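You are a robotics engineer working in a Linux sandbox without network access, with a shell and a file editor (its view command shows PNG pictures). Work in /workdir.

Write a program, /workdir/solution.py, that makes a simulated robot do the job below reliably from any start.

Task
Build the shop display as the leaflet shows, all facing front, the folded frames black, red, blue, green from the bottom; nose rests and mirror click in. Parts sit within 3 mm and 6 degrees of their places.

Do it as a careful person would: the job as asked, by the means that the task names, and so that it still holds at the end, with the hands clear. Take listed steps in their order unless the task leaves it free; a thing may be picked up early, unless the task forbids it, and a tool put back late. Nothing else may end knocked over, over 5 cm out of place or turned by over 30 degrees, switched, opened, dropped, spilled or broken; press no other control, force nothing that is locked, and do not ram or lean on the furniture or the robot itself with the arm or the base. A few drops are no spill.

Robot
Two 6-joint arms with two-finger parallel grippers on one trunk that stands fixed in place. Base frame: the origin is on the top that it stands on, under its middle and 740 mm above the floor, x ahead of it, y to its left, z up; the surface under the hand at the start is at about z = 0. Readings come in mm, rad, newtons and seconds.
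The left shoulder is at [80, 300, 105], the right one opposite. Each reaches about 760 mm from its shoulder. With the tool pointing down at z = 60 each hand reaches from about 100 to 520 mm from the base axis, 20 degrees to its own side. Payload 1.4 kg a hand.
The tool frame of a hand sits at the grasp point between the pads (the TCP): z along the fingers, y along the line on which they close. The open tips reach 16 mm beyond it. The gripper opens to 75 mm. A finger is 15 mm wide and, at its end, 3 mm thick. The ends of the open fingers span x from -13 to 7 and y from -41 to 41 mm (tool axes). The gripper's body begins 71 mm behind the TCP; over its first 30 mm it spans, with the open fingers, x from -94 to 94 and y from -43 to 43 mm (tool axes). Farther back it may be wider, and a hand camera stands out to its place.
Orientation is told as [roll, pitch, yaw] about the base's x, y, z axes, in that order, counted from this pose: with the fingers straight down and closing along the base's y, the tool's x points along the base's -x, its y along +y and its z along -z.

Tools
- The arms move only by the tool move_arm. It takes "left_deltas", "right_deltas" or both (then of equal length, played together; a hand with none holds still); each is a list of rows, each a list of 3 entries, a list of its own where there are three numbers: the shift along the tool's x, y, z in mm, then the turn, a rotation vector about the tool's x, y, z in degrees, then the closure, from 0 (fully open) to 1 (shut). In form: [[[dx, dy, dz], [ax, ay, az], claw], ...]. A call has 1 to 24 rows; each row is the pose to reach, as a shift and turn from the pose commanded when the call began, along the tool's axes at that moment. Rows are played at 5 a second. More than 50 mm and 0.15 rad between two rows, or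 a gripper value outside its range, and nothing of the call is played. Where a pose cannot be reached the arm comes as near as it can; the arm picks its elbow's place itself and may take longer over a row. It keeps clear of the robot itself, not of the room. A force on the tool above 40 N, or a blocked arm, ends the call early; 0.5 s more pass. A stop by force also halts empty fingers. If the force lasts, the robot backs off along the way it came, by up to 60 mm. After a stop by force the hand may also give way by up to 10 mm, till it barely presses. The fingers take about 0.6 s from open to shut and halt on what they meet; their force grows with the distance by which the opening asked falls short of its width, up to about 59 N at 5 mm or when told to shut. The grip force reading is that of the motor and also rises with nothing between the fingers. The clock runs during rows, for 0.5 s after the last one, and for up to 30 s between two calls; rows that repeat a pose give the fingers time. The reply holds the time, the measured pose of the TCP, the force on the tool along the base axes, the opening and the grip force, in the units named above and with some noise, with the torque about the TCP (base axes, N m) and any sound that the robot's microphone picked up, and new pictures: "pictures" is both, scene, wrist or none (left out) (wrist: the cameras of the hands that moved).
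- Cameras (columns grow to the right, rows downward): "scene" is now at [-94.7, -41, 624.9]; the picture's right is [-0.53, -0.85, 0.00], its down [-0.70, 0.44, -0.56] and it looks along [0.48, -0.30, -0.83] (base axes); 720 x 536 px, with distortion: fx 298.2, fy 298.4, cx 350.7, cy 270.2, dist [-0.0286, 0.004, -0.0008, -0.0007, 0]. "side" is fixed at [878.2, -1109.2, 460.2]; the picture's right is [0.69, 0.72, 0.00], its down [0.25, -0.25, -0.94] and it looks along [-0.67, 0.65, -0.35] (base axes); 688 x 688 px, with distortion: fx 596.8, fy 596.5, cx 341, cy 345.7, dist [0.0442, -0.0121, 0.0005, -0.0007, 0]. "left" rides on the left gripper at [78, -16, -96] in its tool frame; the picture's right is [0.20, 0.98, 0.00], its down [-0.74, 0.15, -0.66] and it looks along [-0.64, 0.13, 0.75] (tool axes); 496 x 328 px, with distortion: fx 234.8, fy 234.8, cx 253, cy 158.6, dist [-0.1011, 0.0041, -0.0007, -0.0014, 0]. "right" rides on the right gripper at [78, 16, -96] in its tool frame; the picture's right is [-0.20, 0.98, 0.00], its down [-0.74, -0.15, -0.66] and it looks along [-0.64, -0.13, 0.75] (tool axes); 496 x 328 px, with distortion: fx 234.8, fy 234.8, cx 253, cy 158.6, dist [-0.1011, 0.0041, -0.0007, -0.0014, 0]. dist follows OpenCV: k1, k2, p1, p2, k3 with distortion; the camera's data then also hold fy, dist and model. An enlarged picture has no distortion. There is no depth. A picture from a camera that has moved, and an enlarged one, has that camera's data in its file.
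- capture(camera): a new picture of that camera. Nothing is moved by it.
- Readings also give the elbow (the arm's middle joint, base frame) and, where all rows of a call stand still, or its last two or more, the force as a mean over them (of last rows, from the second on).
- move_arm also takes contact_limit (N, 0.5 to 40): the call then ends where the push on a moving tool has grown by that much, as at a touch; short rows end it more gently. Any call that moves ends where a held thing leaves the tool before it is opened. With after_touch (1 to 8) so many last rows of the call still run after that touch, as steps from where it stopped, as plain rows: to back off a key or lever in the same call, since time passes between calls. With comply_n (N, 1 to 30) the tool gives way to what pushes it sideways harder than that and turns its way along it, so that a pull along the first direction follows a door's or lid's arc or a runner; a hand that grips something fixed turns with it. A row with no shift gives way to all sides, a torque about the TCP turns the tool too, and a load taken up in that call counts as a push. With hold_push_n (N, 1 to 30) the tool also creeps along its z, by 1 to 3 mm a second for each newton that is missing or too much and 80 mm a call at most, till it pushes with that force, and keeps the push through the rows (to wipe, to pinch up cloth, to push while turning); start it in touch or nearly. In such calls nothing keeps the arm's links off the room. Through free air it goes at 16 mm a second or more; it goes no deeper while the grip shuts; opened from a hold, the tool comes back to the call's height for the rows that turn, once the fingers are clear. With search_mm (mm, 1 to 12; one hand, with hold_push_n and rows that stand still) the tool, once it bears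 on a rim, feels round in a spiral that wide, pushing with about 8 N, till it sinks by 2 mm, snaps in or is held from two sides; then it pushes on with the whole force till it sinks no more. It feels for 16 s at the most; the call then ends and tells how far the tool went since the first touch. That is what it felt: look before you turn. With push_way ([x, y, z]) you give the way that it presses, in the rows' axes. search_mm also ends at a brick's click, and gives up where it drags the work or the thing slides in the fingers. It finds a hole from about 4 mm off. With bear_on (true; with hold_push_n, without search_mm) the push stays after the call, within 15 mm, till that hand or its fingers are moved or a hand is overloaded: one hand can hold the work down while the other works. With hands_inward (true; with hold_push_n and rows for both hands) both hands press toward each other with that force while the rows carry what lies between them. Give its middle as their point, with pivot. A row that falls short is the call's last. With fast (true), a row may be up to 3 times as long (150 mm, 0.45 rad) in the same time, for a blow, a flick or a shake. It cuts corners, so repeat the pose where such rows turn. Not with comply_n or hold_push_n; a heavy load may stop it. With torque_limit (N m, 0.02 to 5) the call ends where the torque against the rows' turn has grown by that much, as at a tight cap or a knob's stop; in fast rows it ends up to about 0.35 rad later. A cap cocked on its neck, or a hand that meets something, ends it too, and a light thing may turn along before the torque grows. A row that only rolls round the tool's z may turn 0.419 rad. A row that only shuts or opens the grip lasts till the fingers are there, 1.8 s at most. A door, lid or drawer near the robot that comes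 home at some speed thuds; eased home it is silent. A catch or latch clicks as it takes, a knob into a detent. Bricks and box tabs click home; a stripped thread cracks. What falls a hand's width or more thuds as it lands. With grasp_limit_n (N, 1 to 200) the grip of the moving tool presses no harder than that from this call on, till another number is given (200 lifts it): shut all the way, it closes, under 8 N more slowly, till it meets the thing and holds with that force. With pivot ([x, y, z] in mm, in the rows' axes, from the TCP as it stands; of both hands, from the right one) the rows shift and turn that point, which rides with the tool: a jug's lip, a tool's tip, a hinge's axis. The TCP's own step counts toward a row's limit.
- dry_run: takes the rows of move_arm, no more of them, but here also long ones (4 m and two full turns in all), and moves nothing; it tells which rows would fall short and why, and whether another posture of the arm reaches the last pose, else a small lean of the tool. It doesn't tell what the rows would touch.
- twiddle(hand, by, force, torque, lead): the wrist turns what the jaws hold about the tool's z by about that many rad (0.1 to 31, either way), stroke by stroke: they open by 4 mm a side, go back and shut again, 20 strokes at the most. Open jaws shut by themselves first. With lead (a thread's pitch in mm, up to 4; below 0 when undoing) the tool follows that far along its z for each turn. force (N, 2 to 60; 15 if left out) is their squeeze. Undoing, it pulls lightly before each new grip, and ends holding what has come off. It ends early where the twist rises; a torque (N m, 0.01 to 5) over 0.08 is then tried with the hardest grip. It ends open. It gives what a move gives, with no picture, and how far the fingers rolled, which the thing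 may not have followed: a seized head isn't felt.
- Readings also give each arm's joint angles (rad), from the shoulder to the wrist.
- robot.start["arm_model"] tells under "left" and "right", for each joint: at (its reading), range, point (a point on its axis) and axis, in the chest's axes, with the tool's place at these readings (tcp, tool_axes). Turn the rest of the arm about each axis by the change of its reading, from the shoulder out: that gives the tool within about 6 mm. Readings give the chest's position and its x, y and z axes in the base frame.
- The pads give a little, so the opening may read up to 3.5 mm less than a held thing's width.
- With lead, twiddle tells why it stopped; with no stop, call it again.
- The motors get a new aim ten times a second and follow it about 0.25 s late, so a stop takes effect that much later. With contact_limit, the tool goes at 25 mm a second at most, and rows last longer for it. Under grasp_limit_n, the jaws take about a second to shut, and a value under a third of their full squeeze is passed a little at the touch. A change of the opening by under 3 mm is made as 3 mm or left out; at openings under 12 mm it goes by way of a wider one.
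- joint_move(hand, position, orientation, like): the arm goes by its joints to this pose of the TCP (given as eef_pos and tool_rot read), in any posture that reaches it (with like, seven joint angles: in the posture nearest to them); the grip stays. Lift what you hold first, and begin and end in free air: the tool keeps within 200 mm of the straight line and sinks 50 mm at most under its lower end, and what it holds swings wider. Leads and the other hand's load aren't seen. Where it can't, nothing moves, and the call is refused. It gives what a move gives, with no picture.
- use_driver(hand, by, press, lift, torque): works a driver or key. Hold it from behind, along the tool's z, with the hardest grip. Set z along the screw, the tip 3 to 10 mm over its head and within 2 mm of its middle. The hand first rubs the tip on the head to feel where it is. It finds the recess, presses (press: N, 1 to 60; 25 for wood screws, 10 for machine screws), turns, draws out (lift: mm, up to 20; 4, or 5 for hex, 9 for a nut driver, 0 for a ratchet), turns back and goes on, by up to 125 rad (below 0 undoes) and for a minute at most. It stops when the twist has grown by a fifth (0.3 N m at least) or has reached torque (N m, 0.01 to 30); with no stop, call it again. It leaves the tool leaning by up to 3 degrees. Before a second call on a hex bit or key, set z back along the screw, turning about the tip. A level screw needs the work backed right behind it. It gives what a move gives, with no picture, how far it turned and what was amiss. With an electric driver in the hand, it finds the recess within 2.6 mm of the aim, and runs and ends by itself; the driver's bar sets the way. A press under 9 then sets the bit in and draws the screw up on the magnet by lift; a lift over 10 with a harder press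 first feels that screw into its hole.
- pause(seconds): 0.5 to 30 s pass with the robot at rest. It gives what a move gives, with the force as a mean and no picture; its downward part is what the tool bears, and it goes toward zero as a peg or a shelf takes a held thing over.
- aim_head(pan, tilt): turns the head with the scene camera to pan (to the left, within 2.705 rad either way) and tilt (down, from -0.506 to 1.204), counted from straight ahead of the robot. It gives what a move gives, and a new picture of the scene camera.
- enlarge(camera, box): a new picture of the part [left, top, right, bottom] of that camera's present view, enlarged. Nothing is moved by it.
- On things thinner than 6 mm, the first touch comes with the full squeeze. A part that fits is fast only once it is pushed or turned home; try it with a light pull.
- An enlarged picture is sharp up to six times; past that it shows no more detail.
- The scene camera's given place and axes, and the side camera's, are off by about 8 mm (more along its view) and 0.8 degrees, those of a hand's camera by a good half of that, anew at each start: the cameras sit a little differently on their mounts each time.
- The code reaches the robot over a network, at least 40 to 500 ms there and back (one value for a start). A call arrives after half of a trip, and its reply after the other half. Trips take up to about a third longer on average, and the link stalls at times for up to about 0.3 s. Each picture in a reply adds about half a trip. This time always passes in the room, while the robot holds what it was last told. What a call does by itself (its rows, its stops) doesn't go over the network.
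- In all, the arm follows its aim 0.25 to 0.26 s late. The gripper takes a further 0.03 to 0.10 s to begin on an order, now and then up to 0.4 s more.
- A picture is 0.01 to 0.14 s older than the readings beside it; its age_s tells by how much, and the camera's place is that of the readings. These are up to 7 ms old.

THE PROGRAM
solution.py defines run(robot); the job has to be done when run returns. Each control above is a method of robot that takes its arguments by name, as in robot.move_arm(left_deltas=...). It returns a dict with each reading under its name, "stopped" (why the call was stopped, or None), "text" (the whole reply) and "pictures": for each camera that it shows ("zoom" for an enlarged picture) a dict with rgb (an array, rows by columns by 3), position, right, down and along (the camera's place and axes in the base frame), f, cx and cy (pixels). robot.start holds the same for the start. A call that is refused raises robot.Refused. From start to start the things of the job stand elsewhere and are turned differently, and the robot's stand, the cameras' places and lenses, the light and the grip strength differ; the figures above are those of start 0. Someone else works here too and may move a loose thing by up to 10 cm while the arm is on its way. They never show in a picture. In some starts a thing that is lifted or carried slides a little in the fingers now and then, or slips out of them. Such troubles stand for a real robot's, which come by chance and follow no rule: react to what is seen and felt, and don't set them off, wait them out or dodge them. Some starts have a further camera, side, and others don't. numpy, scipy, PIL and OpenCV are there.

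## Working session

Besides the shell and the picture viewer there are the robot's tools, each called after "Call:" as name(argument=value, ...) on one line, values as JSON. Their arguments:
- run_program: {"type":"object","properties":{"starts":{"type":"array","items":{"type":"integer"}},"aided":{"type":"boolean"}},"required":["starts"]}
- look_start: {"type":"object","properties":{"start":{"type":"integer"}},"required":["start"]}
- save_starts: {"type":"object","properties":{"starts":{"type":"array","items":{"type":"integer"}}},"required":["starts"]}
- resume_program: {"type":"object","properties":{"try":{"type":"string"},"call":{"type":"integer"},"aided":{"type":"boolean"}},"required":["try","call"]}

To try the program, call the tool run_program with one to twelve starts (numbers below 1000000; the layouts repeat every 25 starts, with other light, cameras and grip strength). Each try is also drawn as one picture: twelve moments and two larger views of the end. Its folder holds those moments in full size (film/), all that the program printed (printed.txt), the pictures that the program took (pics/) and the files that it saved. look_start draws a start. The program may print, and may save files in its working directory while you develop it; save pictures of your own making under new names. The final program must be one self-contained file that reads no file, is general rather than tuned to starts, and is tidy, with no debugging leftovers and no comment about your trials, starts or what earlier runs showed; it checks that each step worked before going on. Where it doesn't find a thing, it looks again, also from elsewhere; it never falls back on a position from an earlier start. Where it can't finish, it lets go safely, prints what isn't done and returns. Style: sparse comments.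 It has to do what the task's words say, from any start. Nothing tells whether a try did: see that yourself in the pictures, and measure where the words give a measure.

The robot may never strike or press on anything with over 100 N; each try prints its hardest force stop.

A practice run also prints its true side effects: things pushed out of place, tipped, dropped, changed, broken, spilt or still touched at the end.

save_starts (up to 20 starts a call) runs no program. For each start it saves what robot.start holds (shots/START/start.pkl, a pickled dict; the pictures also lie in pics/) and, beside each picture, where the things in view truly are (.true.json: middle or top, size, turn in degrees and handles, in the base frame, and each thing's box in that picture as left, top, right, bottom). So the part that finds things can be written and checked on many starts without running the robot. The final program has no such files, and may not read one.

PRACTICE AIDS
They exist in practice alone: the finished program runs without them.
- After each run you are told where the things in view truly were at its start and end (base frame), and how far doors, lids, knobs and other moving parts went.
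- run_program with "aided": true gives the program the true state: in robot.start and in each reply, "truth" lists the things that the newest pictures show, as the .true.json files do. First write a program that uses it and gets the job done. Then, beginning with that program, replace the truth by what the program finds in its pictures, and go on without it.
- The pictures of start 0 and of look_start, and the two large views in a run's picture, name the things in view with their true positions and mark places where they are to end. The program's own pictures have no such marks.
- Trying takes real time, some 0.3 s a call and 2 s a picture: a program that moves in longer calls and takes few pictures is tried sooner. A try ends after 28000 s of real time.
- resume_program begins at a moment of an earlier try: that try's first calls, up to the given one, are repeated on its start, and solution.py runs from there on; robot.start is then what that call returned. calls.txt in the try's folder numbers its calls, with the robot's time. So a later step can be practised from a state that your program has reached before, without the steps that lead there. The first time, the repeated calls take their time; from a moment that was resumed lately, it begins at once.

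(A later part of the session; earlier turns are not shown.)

```bash
cd /workdir && cat src/d_arm.py
```

```text
# ---------------------------------------------------------------- the arms

FRICTION = np.array([8, 20, 17, 14, 11, 11]) * 1e-3
STIFFNESS = np.array([80, 80, 80, 10, 10, 10.0])
LEVERS = np.array([380, 380, 330, 200, 180, 100.0])
OPEN = 75.0
ROOM = 22.0


class Trouble(Exception):
    """A step did not work out."""


class Hand(Node):
    """The true tool frame, from the joint readings and what has been learnt of their errors.

    The errors are, six each: the arm's footing, the joints' zeros, their give under gravity,
    the gripper's mount, and a remainder that holds for the present posture only.
    """

    COV = np.diag(np.concatenate([np.diag(spread(3, 1)), np.full(6, 0.03) ** 2, np.array([0.1, 1, 1.5, 8, 15, 0.1]) ** 2 * 1e-6,
                                  np.diag(spread(0.5, 0.2)), np.diag(spread(0.5, 0.15))]))

    def __init__(self, name, shape, chain):
        super().__init__(name, shape)
        self.chain, self.q = chain, chain.at
        self.errors = np.zeros(30)
        self.errors[12:18] = np.array([0, 0.5, 1, 10, 15, 0]) * 1e-3

    def weight(self, q):
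        """Torque of gravity on each joint, in N m."""
        T, p, axes = self.chain.frames(q)
        mass = np.array([0, 1.2, 1, 0.4, 0.4, 0.7])[:, None]
        centres = np.array([p[0], (p[1] + p[2]) / 2, (p[2] + p[3]) / 2, p[4], p[5], apply(T, [-44, 0, -90])])
        moment = np.cumsum((mass * centres)[::-1], 0)[::-1] - np.cumsum(mass[::-1], 0)[::-1] * p
        return (np.cross(moment, [0, 0, -9.81e-3]) * axes).sum(1)

    def bent(self, q):
        return q + self.errors[6:12] + self.errors[12:18] * self.weight(q)

    def footing(self):
        foot = self.chain.point[0]
        return pose(foot + self.errors[:3], rot(self.errors[3:6])) @ pose(-foot)

    def links(self, q):
        """True motion of the links, and the true tool frame, at these readings."""
        links = self.footing() @ self.chain.links(self.bent(q))
        return links, moved(links[5] @ self.chain.tool, self.errors[18:24] + self.errors[24:])

    def joints(self, goal, seed=None):
        """Readings at which the tool truly lies at the goal, and the miss."""
        q, miss = self.chain.solve(goal) if seed is None else (seed, 0)
        for most in (50, 3, 3):
            if miss < most:
                q, miss = self.chain.ik(goal @ inv(self.links(q)[1]) @ self.chain.fk(q), q)
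        return q, miss

    def sensitivity(self):
        J = self.chain.jacobian(self.bent(self.q))[1]
        foot = np.eye(6)
        foot[:3, 3:] = np.cross(np.eye(3), self.T[:3, 3] - self.chain.point[0]).T
        local = np.kron(np.eye(2), self.T[:3, :3].T)
        return np.hstack([local @ foot, local @ J, local @ J * self.weight(self.q), np.eye(6), np.eye(6)])

    def correct(self, step):
        self.errors = self.errors + step
        self.T = self.links(self.q)[1]


class Link(Node):
    def __init__(self, shape, hand, index):
        super().__init__('link', shape)
        self.hand, self.index, self.key = hand, index, None
        self.home = inv(hand.chain.links(REFERENCE)[index])

    def world(self):
        key = self.hand.q.tobytes() + self.hand.errors.tobytes()
        if key != self.key:
            self.key, self.T = key, self.hand.links(self.hand.q)[0][self.index] @ self.home
        return self.T


class Arm:
    """Plans and plays the motion of one arm. Postures are given as the joint readings to be reached."""

    def __init__(self, rig, side):
        start = rig.robot.start
        self.rig, self.side, self.belief = rig, side, rig.belief
        self.chain = Chain(start['arm_model'][side], np.array(start['chest position']))
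        self.hand = Hand(side + ' hand', hand_shape(1 if side == 'right' else -1), self.chain)
        self.fingers = [Node('finger', finger_shape(s), parent=self.hand) for s in (1, -1)]
        self.links = [Link(shape, self.hand, k) for k, shape in enumerate(link_shapes(self.chain.point[0] * [1, 1, 0]))]
        self.camera = Node(side, T=inv(self.pose_read(start)) @ camera_pose(start['pictures'][side]), parent=self.hand)
        self.belief.reset(self.hand, Hand.COV)
        self.belief.reset(self.camera, spread(4.5, 0.5))
        self.aim, self.sag = None, np.zeros(6)
        self.drag = np.tile(FRICTION, (2, 1))
        self.width, self.load, self.hold = OPEN, None, None
        self.read(start)

    @property
    def q(self):
        return self.hand.q

    def pose_read(self, reply):
        turn = Rotation.from_euler('xyz', reply[self.side + '_tool_rot']).as_matrix()
        return pose(reply[self.side + '_eef_pos'], turn @ DOWN)

    def read(self, reply):
        q = np.array(reply[self.side + '_joint angles'])[MOVING]
        T, J = self.chain.jacobian(q)
        weight = np.repeat([1 / 0.12, 1 / 8e-4], 3)
        J = J * weight[:, None]
        q = q + np.linalg.solve(J.T @ J + np.eye(6) / 6e-4 ** 2, J.T @ (gap(T, self.pose_read(reply)) * weight))
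        keep = np.r_[np.ones(24), np.full(6, math.exp(-np.abs(q - self.q).max() / 0.4))]
        self.belief.fade(self.hand, keep, Hand.COV)
        self.hand.q = q
        self.hand.correct((keep - 1) * self.hand.errors)
        self.opening = reply[self.side + '_opening']
        self.force = np.array(reply[self.side + '_wrist_force'])  # dev
        for finger, s in zip(self.fingers, (1, -1)):
            finger.T = pose([0, s * self.opening / 2, 0])

    def holds(self):
        return bool(self.load) and self.opening > 0.35 * self.hold.thick

    def bodies(self):
        return self.links + [self.hand] + self.fingers

    def outline(self, q, width, load=None):
        """Shapes and poses of the moving links, the hand and its load (shape, pose in the hand) in a posture."""
        links, T = self.hand.links(q)
        parts = [(link.shape, links[link.index] @ link.home) for link in self.links[1:]] + [(self.hand.shape, T)]
        parts += [(finger.shape, T @ pose([0, s * width / 2, 0])) for finger, s in zip(self.fingers, (1, -1))]
        return parts + ([(load[0], T @ load[1])] if load else [])

    # ------------------------------------------------------------ playing rows

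    def sync(self):
        """Makes the commanded posture known; this disturbs that of the other arm a little."""
        aim = np.clip(self.q + self.sag, self.chain.low + 0.005, self.chain.high - 0.005)
        T = self.chain.fk(aim)
        self.rig.call('joint_move', hand=self.side, position=T[:3, 3].tolist(), like=np.insert(aim, 2, 0).tolist(),
                      orientation=Rotation.from_matrix(T[:3, :3] @ DOWN).as_euler('xyz').tolist())
        self.aim, self.rig.synced = aim, self

    def play(self, aims, stride=1, **options):
        """Commands the postures, one a row."""
        if self.aim is None:
            self.sync()
        rows, last = [], self.aim
        for aim in np.clip(aims, self.chain.low + 0.002, self.chain.high - 0.002):
            step = gap(self.chain.fk(last), self.chain.fk(aim))
            n = int(max(np.linalg.norm(step[:3]) / 46, np.linalg.norm(step[3:]) / 0.14, np.abs(aim - last).max() / 0.2) / stride) + 1
            rows += list(np.linspace(last, aim, n + 1)[1:])
            last = aim
        for part in np.array_split(rows, -(-len(rows) // 24)):
            steps = [step_of(self.chain.fk(self.aim), self.chain.fk(aim)) for aim in part]
            deltas = [[d[:3].tolist(), np.degrees(d[3:]).tolist(), 1 - self.width / OPEN] for d in steps]
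            reply = self.rig.call('move_arm', **{self.side + '_deltas': deltas}, **options)
            self.aim = None if reply['stopped'] else part[-1]
            if reply['stopped']:
                raise Trouble(f"the {self.side} arm was stopped: {reply['stopped']}")
        if min(map(self.slack, rows)) < 2:
            self.aim = None

    def friction(self, q):
        """How far each joint's command must run ahead of it; the shoulder's grows with its load."""
        return FRICTION + np.eye(6)[1] * 1.25e-3 * (abs(self.hand.weight(q)[1]) - 9)

    def lead(self, sign):
        """The like, as last felt here, for joints that turn with these signs."""
        return sign * np.where(sign > 0, *self.drag)

    def follow(self, path):
        """Runs through the postures, each joint commanded ahead by its friction, and ends at ease."""
        lead = np.tanh(np.diff(path, axis=0, prepend=[self.q]) / 4e-4) * [self.friction(q) for q in path]
        self.play(np.vstack([path + lead, path[-1] + lead[-1], path[-1]]) + self.sag)
        self.drag = np.tile(self.friction(self.q), (2, 1))
        if (np.abs(path[-1] - self.q) > self.drag[0] + 0.02).any():
            self.aim = None

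    def slide(self, goal, step=3):
        """Goes along a line to the goal; joints that hardly have to turn stay where friction holds them."""
        path = self.straight(goal, step)
        sign = np.sign(path[-1] - self.q) * (np.abs(path[-1] - self.q) > 3e-3)
        self.play(np.where(sign, path + [path[-1]] * 2, self.q) + self.lead(sign) + self.sag)

    def trim(self, goal, way, points, tolerance, dipping=False):
        """Draws a few joints back and brings them up again, till the tool's points lie as they would at the goal.

        Before a dip, it matters little where the shoulder stands. Tells whether the joints were free to turn.
        """
        sag = self.sag
        for attempt in range(9):
            J = self.chain.jacobian(self.hand.bent(self.q))[1]
            moves = np.array([np.c_[np.eye(3), np.cross(np.eye(3), p).T] for p in points @ goal[:3, :3].T])
            middle = moves.mean(0)
            weights = np.vstack([middle, *((moves - middle) * [[1], [1], [0.4]] / len(moves) ** 0.5), 14 * np.eye(3, 6, 3)])
            if dipping:
                along = unit(weights @ J[:, 1])
                weights -= 0.87 * np.outer(along, along @ weights)
            miss, A = weights @ gap(self.hand.T, goal), weights @ J
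            if np.linalg.norm(miss) < tolerance * (1 + 0.08 * attempt):
                break
            plans = []
            for chosen in itertools.product((0, 1), repeat=6):
                if 0 < sum(chosen) < 4:
                    B = A * chosen
                    step = np.linalg.solve(B.T @ B + 100 * np.eye(6), B.T @ miss)
                    plans.append((np.sum((miss - B @ step) ** 2) + np.sum((1e-3 * B) ** 2), step, np.array(chosen)))
            _, step, chosen = min(plans, key=lambda plan: plan[0])
            inward = way @ middle @ J / np.linalg.norm(middle @ J, axis=0)
            sign, q = np.sign(np.where(np.abs(inward) > 0.3, inward, step)) * chosen, self.q + step
            back, ahead = q - sign * 5e-3 + 1.3 * self.lead(-sign), q + self.lead(sign)
            self.play(np.array([back] * 3 + [ahead - sign * 4e-3] + [ahead] * 4) + self.sag)
            self.drag += 0.4 * np.clip(sign * (q - self.q), -0.01, 0.01) * [sign > 0, sign < 0]
            self.sag = np.clip(self.sag + 0.6 * np.clip(q - self.q, -0.004, 0.004) * (1 - chosen), -0.02, 0.02)
            if (self.drag - self.friction(q)).max() > 0.02:
                self.drag, self.sag = np.tile(self.friction(q), (2, 1)), sag
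                return False
        return True

    def dip(self, angle):
        """Lowers or lifts the arm by its shoulder alone, which strays least; it pushes a few newtons at the most."""
        sign = np.eye(6)[1] * np.sign(angle)
        goal, extra = self.q + sign * abs(angle), 0
        for _ in range(3):
            ramp = np.linspace(0, 1, 4)[[0, 1, 2, 3, 3, 3], None]
            self.play(self.q + sign * ((goal - self.q) @ sign * ramp + extra) + self.lead(sign) + self.sag)
            if (goal - self.q) @ sign < 3e-3:
                break
            extra += 5e-3

    def give(self, q, point, force=-UP, twist=0):
        """How far each joint yields when the arm exerts a force (N) on a point, and a twist (N mm) about the upright."""
        T, J = self.chain.jacobian(q)
        return J.T @ np.r_[force, np.cross(point - T[:3, 3], force) + twist * UP] / 1000 / STIFFNESS

    def strength(self, q, point):
        """The hardest push that can be commanded before the robot would take the hand to be too near its own arm."""
        give = self.give(q, point)
        return next((force for force in range(0, 44, 2) if self.slack(q + give * (force + 2)) < -1), 44)

    def push(self, force, point):
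        """Bears down on a point for a moment."""
        effort = np.interp(range(1, 25), [0, 11, 12, 23], [0, 1, 1, 0]) * min(force, self.strength(self.q, point))
        with contextlib.suppress(Trouble):
            self.play(self.q + self.sag + np.outer(effort, self.give(self.q, point)))

    def tug(self, goal, force, twist):
        """Pulls at a pose, so briefly that a thing which breaks loose does not slide far."""
        q, give = self.straight(goal, 50)[-1], self.give(self.q, goal[:3, 3], force, twist)
        self.play(q + self.sag + np.outer([0.25, 0.45, 0.55, 1, 0.4, 0.1, 0, 0], give), stride=2.8, fast=True)

    def settle(self, q, size=2.0, n=6):
        """Rocks the joints into the middle of their friction, and learns how far they sag."""
        swing = self.friction(q) * [1, 1, -1, 1, 1, 1]
        aims = [q + swing * a * (-1) ** k for k, a in enumerate(np.linspace(size, 0.9, n)) for _ in range(2)]
        self.play(np.array(aims + [q] * 2) + self.sag)
        self.sag = np.clip(self.sag + 0.6 * (q - self.q), -0.02, 0.02)

    def straight(self, goal, step):
        """Postures along the straight line to a pose."""
        d, q, path = gap(self.hand.T, goal), self.q, []
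        n = int(max(np.linalg.norm(d[:3]), 200 * np.linalg.norm(d[3:])) / step) + 1
        for k in range(1, n + 1):
            q, miss = self.hand.joints(nudge(self.hand.T, d * k / n), q)
            if miss > 6:
                raise Trouble(f'the {self.side} arm cannot follow a line')
            path.append(q)
        return path

    def grip(self, width, force=None):
        self.width = min(max(width, 0), OPEN)
        self.play([self.q + self.sag] * (7 if force else 3), **({'grasp_limit_n': force} if force else {}))

    # ------------------------------------------------------------ planning

    def reached(self, poses):
        """Posture for the first of the poses that the joints reach with ease and that has room, else for the last."""
        obstacles, rated = self.rig.obstacles(self), []
        for k, T in enumerate(poses):
            q, miss = self.hand.joints(T)
            if T is poses[-1] or miss < 0.5 and self.chain.margin(q) > 0.03 and self.slack(q) > 8:
                rated.append((min(self.room(q, obstacles), 6) - 0.7 * k, q))
        return max(rated, key=lambda posture: posture[0])[1]

    def slack(self, q):
        """How much nearer to its own upper arm the robot would let the hand's camera, body and fingertips come."""
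        links = self.chain.links(q)
        T = inv(links[1] @ self.links[1].home) @ links[5] @ self.chain.tool
        p = apply(T, [self.camera.T[:3, 3] + [10, 0, -14], [0, 0, -72], [0, 0, 10]])
        p -= np.r_[self.chain.point[0][:2], 0] + [20, 0, 105]
        p[:, 2] -= np.clip(p[:, 2], 0, 264)
        return (np.linalg.norm(p, axis=1) - [58, 78, 80]).min()

    def room(self, q, obstacles):
        load = self.load and (self.load.shape, self.load.T)
        outline = self.outline(q, max(self.opening, self.width), load)
        return min(1.6 * distance(outline[:2], obstacles, ROOM + 3), distance(outline[2:], obstacles, ROOM + 18), 2 * self.slack(q))

    def travel(self, goal):
        """Goes to a posture, slowly where there is little room; a load is carried on a short, low way."""
        space = Space(self, goal)
        way = next(filter(None, (space.route(ROOM * share) for share in (1, 0.6, 0.36))), None)
        if not way:
            raise Trouble(f'no clear way for the {self.side} arm')
        if self.load:
            way = space.tightened(way)
        path = []
        for k, (a, b) in enumerate(zip(way, way[1:])):
            length, done = span(a, b), 0
            first, last = space.pace(way, k), space.pace(way, k + 1)
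            while done < length:
                room = self.room(a + (b - a) * done / length, space.obstacles)
                done += min(6 + 1.2 * max(room, 0), first + 8 + 0.8 * done, last + 0.55 * (length - done))
                path.append(a + (b - a) * min(done / length, 1))
        if path:
            self.aim = self.aim if self.rig.synced is self else None
            self.follow(path)


def span(a, b):
    """Roughly how far an arm moves between two postures."""
    return np.linalg.norm((a - b) * LEVERS)


class Space:
    """The free postures of an arm that is to go to a goal. Near the way's two ends, less room has to do."""

    def __init__(self, arm, goal):
        self.arm, self.obstacles = arm, arm.rig.obstacles(arm)
        self.ends = [(q, arm.room(q, self.obstacles)) for q in (arm.q, goal)]
        if self.ends[1][1] < 0:
            raise Trouble(f'no room for the {arm.side} arm where it is to go')

    def reach(self, a, b, room):
        """The farthest posture toward b that is come to freely."""
        done, length = 0, span(a, b)
        while done < length:
            q = a + (b - a) * done / length
            spare = self.arm.room(q, self.obstacles) - min([room] + [there - 0.7 + 0.06 * span(q, end) for end, there in self.ends])
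            if spare < 0:
                return a + (b - a) * max(done - 20, 0) / length
            done += 7 + spare
        return b

    def free(self, a, b, room):
        return self.reach(a, b, room) is b

    def route(self, room):
        """Corners of a way with that much room, if there is one: two trees grown till they meet."""
        chain, rng = self.arm.chain, np.random.default_rng(0)
        trees, low, high = [[[q]] for q, _ in self.ends], chain.low + 0.03, chain.high - 0.03
        for k in range(260):
            home, away = trees[k % 2], trees[1 - k % 2]
            q = root = home[0][0]
            if 0 < k < 13:
                T = chain.fk(root)
                back, up, ahead = ((0, 40, 0), (50, 0, 0), (0, 90, 0), (40, 40, 60), (0, 160, 0), (60, 0, 130))[(k - 1) // 2]
                q = np.clip(chain.ik(nudge(T, np.r_[[ahead, 0, up] - back * T[:3, 2], 0, 0, 0]), root)[0], low, high)
            elif k:
                q = root + (away[0][0] - root) * rng.uniform(0, 1) ** 2
                q = np.clip(q + rng.uniform(0.2, 1.3) * rng.normal([0, -0.2, 0, 0.15, 0, 0], [0.25, 0.3, 0.35, 0.3, 0.2, 0.2]), low, high)
            branch = min(home, key=lambda branch: span(branch[-1], q))
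            q = self.reach(branch[-1], q, room)
            if k and span(q, branch[-1]) < 5:
                continue
            home.append(branch + [q])
            other = min(away, key=lambda branch: span(branch[-1], q))
            if self.free(other[-1], q, room):
                return self.pruned((home[-1] + other[::-1])[::-1 if k % 2 else 1], room)
        return None

    def pruned(self, way, room):
        kept = [0]
        while kept[-1] < len(way) - 1:
            later = range(len(way) - 1, kept[-1] + 1, -1)
            kept.append(next((j for j in later if self.free(way[kept[-1]], way[j], room)), kept[-1] + 1))
        return [way[j] for j in kept]

    def tightened(self, way):
        """The way drawn taut like a string, with ample room."""
        for halved in (False, True, True):
            if halved:
                way = way[:1] + [q for a, b in zip(way, way[1:]) for q in ([(a + b) / 2, b] if span(a, b) > 120 else [b])]
            for k in list(range(1, len(way) - 1)) * 4:
                a, b = way[k - 1], way[k + 1]
                pull = a + (b - a) * span(a, way[k]) / (span(a, way[k]) + span(way[k], b)) - way[k]
                for q in (way[k] + share * pull for share in (1, 0.5, 0.2) if span(share * pull, 0) > 6):
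                    if self.free(q, a, ROOM + 4) and self.free(q, b, ROOM + 4):
                        way[k] = q
                        break
        return way

    @staticmethod
    def pace(way, k):
        """Length of a row at a corner: short where the way bends sharply, and at its ends."""
        if not 0 < k < len(way) - 1:
            return 6
        before, after = ((way[j + 1] - way[j]) * LEVERS / max(span(way[j + 1], way[j]), 1e-6) for j in (k - 1, k))
        return 8 / max(np.linalg.norm(after - before), 0.2)
```

```bash
cd /workdir && sed -n 312,425p src/f_job.py
```

```text
        if not grip:
            self.doubt(part, f'no grip reaches the {part.name}')
        way, self.tried = way_of(part), (part, grip.T.tobytes())
        if arm.opening > grip.gape + 4:
            arm.grip(grip.gape)
        arm.width = grip.gape
        self.approach(arm, part, grip, way.back)
        self.say('grasp', part.name, step_of(part.world() @ grip.T, arm.hand.T))
        arm.grip(0, way.squeeze)
        self.say('closed', arm.opening)
        if not max(grip.thick - 4.5, 0.4 * grip.thick) < arm.opening < grip.thick + 4:
            arm.grip(grip.gape)
            arm.slide(backed(arm.hand.T, way.back))
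            raise Trouble(f'the fingers missed the {part.name}')
        off = step_of(part.world() @ grip.T, arm.hand.T) * [1, 0, 1, 0, 1, 0]
        if not isinstance(part.parent, Hand):
            self.origins[part] = Node('spot', None, part.T, part.parent)
        part.parent, part.T, arm.load, arm.hold = arm.hand, inv(moved(grip.T, off)), part, grip
        self.belief.reset(part, in_grip(part, [0.8, 0.4, 0.8], [1, 1.2, 1]))

    def pick(self, arm, part, grip):
        self.park(self.other(arm))
        self.grasp(arm, part, grip)
        arm.slide(raised(arm.hand.T, way_of(part).pull), 2.5)
        if not self.confirm(arm, part) and not arm.holds():
            raise Trouble(f'the {part.name} did not come along')
        self.say('held', step_of(inv(grip.T), part.T))

    def release(self, arm):
        """Lets go of the load and draws the fingers back."""
        back, arm.load = way_of(arm.load).back, None
        arm.grip(arm.hold.thick)
        arm.grip(arm.hold.gape)
        arm.slide(backed(arm.hand.T, back))

    def leave(self, arm, seat):
        """Leaves the load in its seat and sees where it has come to rest."""
        part = arm.load
        part.parent, part.T = seat.parent, seat.T.copy()
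        self.belief.reset(part, spread(1.5, 1.5))
        self.release(arm)
        if part not in self.clicked:
            self.verify(arm, part)
        self.say('seated', part.name, step_of(seat.T, part.T), 1.0, self.rig.heard)

    def insert(self, arm, seat):
        """Lines the load up over its seat and lowers it in; where it lands on the rim, the next try goes beside that."""
        part, way = arm.load, way_of(arm.load)
        self.targets[part] = seat
        lean = self.rate_seat(arm, part, arm.hold._replace(T=inv(part.T)), seat.world())[1]
        rim, lowest = (0, -1.5) if not seat.parent else (0, 0.5) if kind_of(part) == 'frame' else (way.entry, -1.5)
        odds, above = np.exp(-(OFFSETS ** 2).sum(-1) / 2), way.hover

        def goal(height):
            return raised(leaned(part, seat.world(), lean), height)

        def look():
            before = inv(seat.world()) @ part.world()
            if seat.parent:
                self.belief.loosen(seat.line()[-1], spread([0.2, 0.2, 0], [0, 0, 0.08]))
            self.confirm(arm, part)
            if not arm.holds():
                raise Trouble(f'the {part.name} has slipped out of the fingers')
            group = [thing for thing in self.things if thing.line()[-1] is seat.line()[-1]]
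            if group and self.rig.latest.share(*group) < 0.4:
                self.doubt(group[0], f'the {group[0].name} is not where it should be')
            return misfit(part, seat.world() @ before)[0]

        def poised(offset):
            """The tool's pose from which a dip brings the part to its seat, and the angle of a dip by one millimetre."""
            q = arm.hand.joints(pose(np.r_[offset, 0]) @ goal(max(rim - 1, 0)) @ inv(part.T), arm.q)[0]
            heights = [apply(arm.hand.links(q - np.eye(6)[1] * angle)[1] @ part.T, feet(part))[:, 2] for angle in (0, 0.01)]
            angle = 0.01 / (heights[1] - heights[0]).mean()
            return arm.hand.links(q - np.eye(6)[1] * angle * above)[1], angle

        def line_up(offset, tolerance):
            """A load that is caught on something is lifted, and is lined up that much higher."""
            nonlocal above
            while not arm.trim(poised(offset)[0], -UP, apply(part.T, feet(part)), tolerance, dipping=True) and above < 13:
                self.say('note', 'caught', above)
                above += 3
                arm.dip(-poised(offset)[1] * 4)
                look()

        if seat.parent and kind_of(part) in REGRIPPED and arm.hand.joints(goal(0) @ inv(part.T))[1] > 2:
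            raise Trouble(f'the {part.name} is held so that its seat is out of reach')
        arm.travel(arm.reached([goal(way.entry + more) @ inv(part.T) for more in (12, 8, 5)]))
        arm.settle(arm.q, 1.7)
        look()
        arm.slide(raised(poised(np.zeros(2))[0], 1))
        for attempt in range(9):
            offset = OFFSETS[np.unravel_index(cv2.blur(odds, (5, 5)).argmax(), odds.shape)] * (rim > 0)
            for tolerance in (1, 0.7, 0.7) if seat.parent else ():
                line_up(offset, tolerance)
                if look() < 0.7:
                    break
            line_up(offset, way.play if seat.parent else 1.5)
            angle = poised(offset)[1]
            self.say('hover', lean, offset, step_of(poised(offset)[0], arm.hand.T), self.belief.doubt(part, seat))
            arm.dip(angle * misfit(part, goal(max(rim - 3, lowest)))[1])
            landed = (apply(part.world(), feet(part)) - apply(goal(0), feet(part))).mean(0)
            self.say('dipped', landed - UP * rim, arm.force)
            if not rim and landed[2] < way.proud and (not seat.parent or misfit(part, goal(0))[0] < 1 + 0.25 * attempt):
                return
            if rim and landed[2] < rim - 1.2:
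                if part.name == 'header':
                    rim, above = 0, 4.5  # it can slide along its slots, so it is lined up anew just above their floor
                    arm.slide(raised(poised(np.zeros(2))[0], 1), 1.5)
                    continue
                arm.slide(goal(-1) @ inv(part.T), 1.5)
                self.say('lowered', step_of(goal(0), part.world()), arm.force)
                if misfit(part, goal(0))[1] < way.proud:
                    return
            odds[np.abs(OFFSETS - landed[:2]).max(-1) < 0.65] *= 0.3
```

```bash
cd /workdir && cat src/c_parts.py; cat exp/dev.py; cat build.sh final.sh; cat src/run.txt
```

```text
# ---------------------------------------------------------------- the parts (mm; x to the front, z up)

MIDDLE = -15.0
PANEL_Y = 83.0
RUN, RISE = 58.0, 30.0
SLAB = 5.5
REST_HOLES = (-75, -10, 55, 120)
FRAME_COLOURS = ('black', 'red', 'blue', 'green')


def around(c, size):
    return c - size / 2, c + size / 2


def peg(x, length, width, z0, z1, paint, chamfer=1.5):
    """Upright peg from z0 to its chamfered end at z1."""
    span, neck = around(x, length) + around(0, width), z1 - math.copysign(chamfer, z1 - z0)
    return [block(*span, z0, neck, paint), block(*span, neck, z1, paint, 0, chamfer)]


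def plinth_shape():
    holes = [around(x, 30.8) + around(MIDDLE + y, 8.8) for x in (-85, 75) for y in (-PANEL_Y, PANEL_Y)]
    holes += [around(132, 4.8) + around(MIDDLE, 90.8), around(-90, 8.6) + around(100, 8.6)]
    floor = block(-145, 145, -120, 120, -20, -12, Paint((40, 28, 22), WALNUT.side))
    return Shape(pierced(-145, 145, -120, 120, -12, 0, holes, WALNUT) + [floor], [block(-145, 145, -120, 120, -20, 0, WALNUT)])


def shelf_shape():
    holes = [around(2, 16.8) + around(y, 8.8) for y in (-PANEL_Y, PANEL_Y)] + [around(12, 6.6) + around(0, 8.6)]
    lips = [block(-22, -19, -96, 96, SLAB, 10.4, WHITE), block(19.2, 22, -96, 96, SLAB, 10.4, BRASS)]
    return Shape(pierced(-22, 22, -96, 96, 0, SLAB, holes, WHITE) + lips, [block(-22, 22, -96, 96, 0, SLAB, WHITE)] + lips)


def panel_shape():
    solids = [block(-127, -105, -4, 4, 0, 139, BEECH)]
    for k in range(4):
        top = 16 + k * RISE
        solids += [block(69 - k * RUN, 127 - k * RUN, -4, 4, 0, top, BEECH)] + peg(107.1 - k * RUN, 16, 8, top, top + 10.2, BEECH, 1.4)
    for s in (-1, 1):
        outline = [(-116 + s * x, z) for x, z in ((11, 139), (2.4, 139), (2.4, 160), (3.5, 161), (11, 161))]
        solids.append(prism(outline, 1, -4, 4, BEECH))
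    return Shape(solids + peg(-73.5, 30, 8, 0, -12, BEECH) + peg(86.5, 30, 8, 0, -12, BEECH))


def rest_shape():
    half = [(10.5, 0), (9.5, 9), (5.6, 14.9), (2, 18)]
    return Shape([prism(half + [(-y, z) for y, z in half[::-1]], 0, -5.5, 5.5, BRASS)] + peg(0, 6, 8, 0, -5, BRASS, 1))


MIRROR_DISC = pose([-9.35, 0, 159.2], ry(-15))


def mirror_shape():
    c, n = MIRROR_DISC[:3, 3], MIRROR_DISC[:3, 0]
    bright, shaded = Paint(BRASS.top, BRASS.top, creases=False), Paint((100, 68, 40), (100, 68, 40))
    stand = [rod([0, 0, 0.8], [0, 0, 4.5], 8.75, shaded, 16), rod([0, 0, 4.5], [0, 0, 4.9], 8.95, bright, 40),
             rod([0, 0, 0], [0, 0, 128], 3.8, BRASS)]
    disc = [rod(c - 3.65 * n, c + 3.65 * n, (21, 34.8), BRASS, 24, (0, 0, 1)), rod(c, c + 3.8 * n, (19, 32.8), UNKNOWN, 12, (0, 0, 1))]
    return Shape(stand + disc + peg(0, 8, 8, 0, -10, shaded))


def board_shape(width, height):
    y = width / 2
    return Shape([block(-2, 2, -y, y, 0, height, WHITE), block(1, 2.05, 2 - y, y - 2, 2, height - 2, UNKNOWN)])


def holder_shape(length, width, holes):
    span = around(0, length) + around(0, width)
    floor = block(*span, 0, 3, Paint((70, 70, 66), WHITE.side))
    holes = [around(x, along) + around(0, across) for x, along, across in holes]
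    return Shape(pierced(*span, 3, 13.3, holes, WHITE) + [floor], [block(*span, 0, 13.3, WHITE)])


def frame_shape(half_width, half_height, squareness, bridge, top, side):
    """Folded spectacles; the origin lies under the bridge."""
    paint = Paint(top, side, creases=False)
    t = (np.arange(16) + 0.5) * math.pi / 8
    y, z = (np.sign(v) * np.abs(v) ** (2 / squareness) for v in (np.cos(t), np.sin(t)))
    y, z = 34.6 + half_width * y, 1.95 + half_height * (1 + z)
    inner, outer = 35.6 - half_width, 32.6 + half_width
    solids = tube([(0, -inner, bridge - 2), (1, -3, bridge), (1, 3, bridge), (0, inner, bridge - 2)], (1.95, 2.3), paint)
    for s, fold in ((1, 8), (-1, 0)):
        hinge, along = np.array([-9.65, s * 66.1, 31.7]), rz(fold) @ [0, -s, 0] * [-1, 1, 1]
        solids += tube(np.c_[-y ** 2 / 910, s * y, z], (1.95, 2.3), paint, closed=True)
        solids += tube([(-4, s * outer, 31.7), (-5, s * 66.5, 31.7), hinge], (2, 2.2), paint, (0, 0, 1))
        solids += tube([hinge + d * along - [0, 0, drop] for d, drop in ((0, 0), (82, 0), (98, 7.2), (121, 29.6))], (2.6, 1.7), paint)
    halves = [(3.3, 13), (-2, 69), (-12, 69), (-19, 13)], [(3.3, -13), (-23, -13), (-28.5, -55), (-12, -69), (-2, -69)]
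    return Shape(solids, [prism(half, 2, 0, 2 * half_height + 4, paint) for half in halves] + [block(-23, 3.3, -13, 13, 19, 36, paint)])


SHAPES = {
    'plinth': plinth_shape(), 'shelf': shelf_shape(), 'panel': panel_shape(), 'rest': rest_shape(), 'mirror': mirror_shape(),
    'header': board_shape(200, 70), 'plate': board_shape(90, 36),
    'rack': Shape([block(*around(0, 239), *around(0, 88.6), 0, 15.3, WHITE)]),
    'strip': holder_shape(316, 44, [(-140, 8.6, 8.6)] + [(x, 6.6, 8.6) for x in REST_HOLES]),
    'header holder': holder_shape(28, 220, [(0, 4.8, 200.8)]), 'plate holder': holder_shape(28, 120, [(0, 4.8, 90.8)]),
    'black': frame_shape(25.7, 19.1, 3.9, 30.4, (55, 48, 45), (25, 22, 20)),
    'red': frame_shape(26.1, 17.5, 2.75, 28, (185, 35, 28), (100, 20, 15)),
    'blue': frame_shape(24.7, 21, 2.1, 33, (50, 62, 150), (20, 25, 85)),
    'green': frame_shape(25.7, 19.1, 3.9, 30.4, (45, 112, 55), (18, 55, 28)),
}

KITS = {
    'plinth': [('plinth', 0, 0, 20)],
    'rack': [('rack', 0, 0, 0), ('panel', -2, 28, 16), ('panel', -2, -28, 16)],
    'strip': [('strip', 0, 0, 0), ('mirror', -140, 0, 13.3)] + [('rest', x, 0, 13.3) for x in REST_HOLES],
    'header': [('header holder', 0, 0, 0), ('header', 0, 0, 3)],
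    'plate': [('plate holder', 0, 0, 0), ('plate', 0, 0, 3)],
}


# ---------------------------------------------------------------- the robot's own body

def finger_shape(s):
    """In the tool's axes, with the pad at y = 0."""
    cuts = ((16, -5.2, 6, 0.15, 3), (0.5, -17.6, 7, 0, 4.95), (-14.6, -30.8, 8.3, 0.85, 6.7), (-50, -63, 9.2, 2.75, 20.8))
    rings = [[(back, s * a, z), (front, s * a, z), (front, s * b, z), (back, s * b, z)] for z, back, front, a, b in cuts]
    root = block(-100, 9.3, *sorted((s * 2, s * 25)), -66, -50, UNKNOWN)
    heel = prism([(-50, -32), (-100, -47), (-100, -50), (-50, -50)], 1, *sorted((s * 2, s * 12)), UNKNOWN)
    return Shape([Solid(a, b, FINGER) for a, b in zip(rings, rings[1:])] + [root, heel])


def hand_shape(s):
    return Shape([block(-98, 11, -43, 43, -82, -64, UNKNOWN), block(-98, -70, -15, 15, -106, -82, UNKNOWN),
                  rod([-44, 0, -82], [-44, 0, -190], 30, UNKNOWN, 8), rod([-20, 0, -122], [80, s * 16, -118], 5, UNKNOWN, 4),
                  rod([80, s * 16.4, -100], [96, s * 19.6, -119], 13, UNKNOWN, 4, (0, 1, 0))])


def link_shapes(base):
    """Shapes that ride on the first four joints, as they lie with the arm at REFERENCE."""
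    def limb(*rods):
        return Shape([rod(base + p, base + q, r, UNKNOWN, 8) for p, q, r in rods])
    return [limb(([0, 0, 0], [0, 0, 70], 40), ([20, -45, 105], [20, 45, 105], 42)),
            limb(([20, 0, 105], [20, 0, 369], 34), ([20, -42, 369], [20, 42, 369], 40)),
            limb(([20, 0, 369], [50, 0, 440], 40), ([30, 0, 429], [265, 0, 429], 33)),
            limb(([265, -42, 429], [265, 42, 429], 40), ([339, 0, 460], [339, 0, 535], 38), ([265, 0, 440], [339, 0, 490], 30))]


import pickle, time, os, sys
np.set_printoptions(precision=2, suppress=True, linewidth=200)

class Logged:
    """Development wrapper: records calls, readings and pictures."""
    def __init__(self, robot):
        self._r = robot
        self.start = robot.start
        self.Refused = robot.Refused
        self.f = open('log.pkl', 'wb')
        self.tag = ''
        self.n = 0
        self._save('start', {}, robot.start)
    def _save(self, name, kw, r):
        d = {k: v for k, v in r.items() if k != 'pictures'}
        d['pictures'] = {c: dict(p, rgb=cv2.imencode('.png', p['rgb'])[1]) for c, p in (r.get('pictures') or {}).items()}
        if self.f.tell() > 30e6: self.f = open('log.pkl.%04d' % self.n, 'wb')
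        pickle.dump(dict(n=self.n, name=name, kw=kw, r=d, tag=self.tag, t=time.time()), self.f)
        self.f.flush()
    def note(self, name, **kw):
        pickle.dump(dict(n=self.n, name=name, kw=kw, r={'pictures': {}}, tag=self.tag, t=time.time()), self.f)
        self.f.flush()
    def __getattr__(self, name):
        fn = getattr(self._r, name)
        def call(**kw):
            r = fn(**kw)
            self.n += 1
            self._save(name, kw, r)
            return r
        return call


import json
def fmt(w):
    if isinstance(w, np.ndarray) and w.shape == (6,): return '[%.1f %.1f %.1f | %.1f %.1f %.1f]' % (*w[:3], *np.degrees(w[3:]))
    if isinstance(w, (float, np.floating)): return '%.2f' % w
    return str(w)
LOG = {}
def say(*words):
    r = LOG['robot']
    with open('say.txt', 'a') as f: f.write('%d %s\n' % (r.n, ' '.join(map(fmt, words))))
def _say(self, *w):
    if w[0] == 'trouble' and not isinstance(w[1], Trouble):
        import traceback
        say(traceback.format_exc())
    say(*w)
Job.say = _say

def doubt(self, body, other, point=(0, 0, 0)):
    """Standard deviations, along the base axes, of a point of the body relative to the other body."""
    p = apply(body.world(), point)
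    nodes = [n for n in self.spans if (n in body.line()) != (n in other.line())]
    blocks = []
    for node in nodes:
        W = node.world()
        blocks.append(np.c_[W[:3, :3], np.cross(W[:3, :3].T, p - W[:3, 3]).T] * (1 if node in body.line() else -1))
    J = np.hstack(blocks) @ self.link(nodes)
    return np.sqrt(np.diag(J @ self.cov @ J.T))

Belief.doubt = doubt
_confirm = Job.confirm
def confirm(self, arm, part):
    ok = _confirm(self, arm, part)
    if not ok and 'robot' in LOG: say('lost sight', part.name)
    return ok
Job.confirm = confirm
_learn = Rig.learn
_picture = Rig.picture
def picture(self, *a, **k):
    v = _picture(self, *a, **k)
    v.n = LOG['robot'].n if 'robot' in LOG else 0
    return v
Rig.picture = picture
_play = Arm.play
def play(self, aims, **o):
    try: _play(self, aims, **o)
    finally:
        if 'robot' in LOG: LOG['robot'].note('aims', side=self.side, aims=np.array(aims), q=self.q, sag=self.sag, drag=self.drag.copy(), by=sys._getframe(1).f_code.co_name, goal=sys._getframe(1).f_locals.get('q'))
Arm.play = play
def learn(self, views, shown, focus=None):
    if 'robot' in LOG:
        with open('state_%04d.pkl' % LOG['robot'].n, 'wb') as f: self.focus = focus; Saver(f).dump((self, views, shown))
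    t = time.process_time()
    fit = _learn(self, views, shown, focus)
    if 'robot' in LOG:
        say('  look %.1fs' % (time.process_time() - t), ' '.join('%s:%d/%d' % (b.name[:6], 100 * fit.firmness(b), fit.laid(b)) for b in fit.support if fit.laid(b) > 10))
        ims = []
        for v in views:
            im = v.rgb.copy()
            for m in fit.marks:
                if m.view is v:
                    for p, g in zip(v.project(apply(m.body.world(), m.local()))[0], getattr(m, 'good', [1] * len(m.edge))):
                        cv2.circle(im, tuple(np.round(p * 16).astype(int).tolist()), 12, (0, 255, 255) if g else (255, 0, 255), -1, cv2.LINE_AA, 4)
            ims.append(cv2.resize(im, (int(im.shape[1] * 480 / im.shape[0]), 480), interpolation=cv2.INTER_CUBIC))
        cv2.imwrite('look_%04d.jpg' % LOG['robot'].n, np.hstack(ims)[:, :, ::-1])
    return fit
Rig.learn = learn

class Saver(pickle.Pickler):
    def persistent_id(self, o):
        if isinstance(o, type) and globals().get(o.__name__) is o: return 'class', o.__name__
        if isinstance(o, Logged): return 'robot', ''
        if isinstance(o, Fit): return 'big', ''
        if isinstance(o, np.ndarray) and o.ndim == 3 and o.shape[0] > 200 and o.shape[1] > 200 and o.shape[2] == 3: return 'big', ''
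        if isinstance(o, Shape):
            for k, s in SHAPES.items():
                if s is o: return 'shape', k
class Loader(pickle.Unpickler):
    def persistent_load(self, p):
        return {'class': lambda: globals()[p[1]], 'robot': lambda: LOG.get('robot'), 'shape': lambda: SHAPES[p[1]], 'big': lambda: None}[p[0]]()

def run(robot):
    import traceback
    cfg = json.load(open('/workdir/dev.json'))
    robot = LOG['robot'] = Logged(robot)
    if cfg.get('from') and robot.start.get('clock', 1) > 0:
        job, first, robot.n = Loader(open(cfg['from'], 'rb')).load()
        if cfg.get('patch'): exec(cfg['patch'])
    else:
        job, first = Job(robot), 0
    try:
        for k, step in list(enumerate(job.steps()))[first:cfg.get('stop', 99)] + [(None, None)]:
            k = cfg.get('stop', 99) if k is None else k
            with open('ckpt_%02d_call%d.pkl' % (k, robot.n), 'wb') as f: Saver(f).dump((job, k, robot.n))
            if step is None: break
            say('==', k, *step)
            exec(cfg.get('hooks', {}).get(str(k), ''))
            if not job.attempt(*step):
                say('note', 'GAVE UP'); print('gave up'); break
        if cfg.get('stop', 99) == 99: job.finish()
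    except Exception:
        say(traceback.format_exc())
        print('failed')
    with open('end.pkl', 'wb') as f: Saver(f).dump((job, None, robot.n))
#!/bin/bash
cd /workdir
cat src/[a-z]_*.py "$@" > solution.py
python -c "import ast;ast.parse(open('/workdir/solution.py').read())"
#!/bin/bash
cd /workdir
cat src/[a-z]_*.py src/run.txt | grep -v '^ *self\.say(' | grep -v '# dev$' > ${1:-solution.py}
python -c "import ast;ast.parse(open('${1:-solution.py}').read())"


def run(robot):
    job = Job(robot)
    all(job.attempt(*step) for step in job.steps())
    job.finish()
```

```bash
cd /workdir && cat exp/lib.py | head -60; ls runs | tail -15; ls runs/042_start192 | grep ckpt; grep -h -E "later|relay|== " runs/042_start192/say.txt | tail -22
```

```text
from util import *
import glob as _g
for _f in sorted(_g.glob('/workdir/src/[a-z]_*.py')): exec(compile(open(_f).read(),_f,'exec'))
_s=open('/workdir/exp/vis.py').read(); exec(_s[_s.index('def rectify'):])
class Still:
    class Refused(Exception): pass
    def __init__(s,k): s.start=pickle.load(open(f'/workdir/shots/{k}/start.pkl','rb'))
class Rep:
    def __init__(s,L): s.start=dict(L[0]['r'],pictures={p['kind']:p for p in pics(L[:1])})
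def at(rig,L,n):
    r=[e['r'] for e in L if e['n']<=n and 'right_eef_pos' in e['r']][-1]
    for a in rig.arms: a.read(r)
def why(arm,q,width,load=None,but=()):
    rig=arm.rig; names=['upper','fore','wrist','hand','f1','f2','load']
    B=[b for b in rig.bodies() if b not in but and b not in arm.links and arm.hand not in b.line()]
    O=[(b.name,b.placed()) for b in B]+[('pole',(POLE,np.eye(4))),('behind',(BEHIND,np.eye(4)))]
    out=[]
    for n,p in zip(names,arm.outline(q,width,load)):
        d0=distance([p],[],30); out.append((d0,n,'bench'))
        out+=[(d,n,m) for m,o in O for d in [distance([p],[o],30)] if d<d0]
    return 'm%.2f(J%d) '%(arm.chain.margin(q),1+np.minimum(q-arm.chain.low,arm.chain.high-q).argmin())+' '.join('%s-%s:%.1f'%(n,m,d) for d,n,m in sorted(out)[:4] if d<22)
_s=open('/workdir/exp/dev.py').read(); LOG={}
exec(_s[_s.index('class Logged'):_s.index('import json')]); exec(_s[_s.index('class Saver'):_s.index('def run(')])
def ckpt(run,name='end'):
    return Loader(open(glob.glob(f'/workdir/runs/{run}*/{name}*.pkl')[0],'rb')).load()[0]

_logs={}
def logof(run):
    d=glob.glob(f'/workdir/runs/{run}*')[0]
    if d not in _logs: _logs.clear(); _logs[d]=load(d+'/log.pkl')
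    return d,_logs[d]
def state(run,n):
    """rig, views, shown as they were before the look that ended with call n"""
    d,L=logof(run)
    rig,views,shown=Loader(open(f'{d}/state_{n:04d}.pkl','rb')).load()
    for v in views:
        v.rgb=pics([e for e in L if e['n']==v.n and e['r']['pictures']])[0]['rgb']; v.smooth=cv2.GaussianBlur(v.rgb.astype(np.float32),(0,0),0.8)
    return rig,views,shown
def states(run): return sorted(int(f[-8:-4]) for f in glob.glob(logof(run)[0]+'/state_*.pkl'))
def drawn(fit,views,h=480):
    ims=[]
    for v in views:
        im=v.rgb.copy()
        for m in fit.marks:
            if m.view is v:
                for p,g in zip(v.project(apply(m.body.world(),m.local()))[0],getattr(m,'good',[1]*len(m.edge))):
                    cv2.circle(im,tuple(np.round(p*16).astype(int).tolist()),12,(0,255,255) if g else (255,0,255),-1,cv2.LINE_AA,4)
        ims.append(cv2.resize(im,(int(im.shape[1]*h/im.shape[0]),h),interpolation=cv2.INTER_CUBIC))
    return np.hstack(ims)
def told(fit): return ' '.join('%s:%d,%d/%d'%(b.name[:6],100*fit.firmness(b),100*fit.share(b),fit.laid(b)) for b in fit.support if fit.laid(b)>10)
Belief.doubt=lambda s,*a: 0
041_start184
041_start185
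041_start186
042_start187
042_start188
042_start189
042_start190
042_start191
042_start192
042_start193
042_start194
042_start195
042_start196
042_start197
042_start198
ckpt_00_call0.pkl
ckpt_01_call0.pkl
ckpt_02_call18.pkl
ckpt_03_call73.pkl
ckpt_04_call132.pkl
ckpt_05_call173.pkl
ckpt_06_call219.pkl
ckpt_07_call253.pkl
ckpt_08_call321.pkl
ckpt_09_call366.pkl
ckpt_10_call414.pkl
ckpt_11_call468.pkl
ckpt_12_call561.pkl
ckpt_13_call561.pkl
ckpt_14_call667.pkl
ckpt_15_call667.pkl
ckpt_16_call667.pkl
ckpt_17_call667.pkl
ckpt_18_call705.pkl
ckpt_19_call775.pkl
ckpt_20_call836.pkl
ckpt_21_call884.pkl
ckpt_22_call1051.pkl
ckpt_23_call1102.pkl
ckpt_24_call1165.pkl
ckpt_99_call1185.pkl
321 == 8 install rest 0
366 == 9 install rest 1
414 == 10 install rest 2
468 == 11 install rest 3
561 == 12 expect black red blue green
561 == 13 install plate 0
667 == 14 stage 0
667 later black 7.00
667 == 15 stage 1
667 later red 5.00
667 == 16 stage 2
667 later blue 7.00
667 == 17 stage 3
667 later green 2.21
667 relay 7.00 [ 215. -113.    0.] 90.00
705 == 18 install header 0
775 == 19 install mirror 0
836 == 20 install frame 0
884 == 21 install frame 1
1051 == 22 install frame 2
1102 == 23 install frame 3
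1165 == 24 review
```

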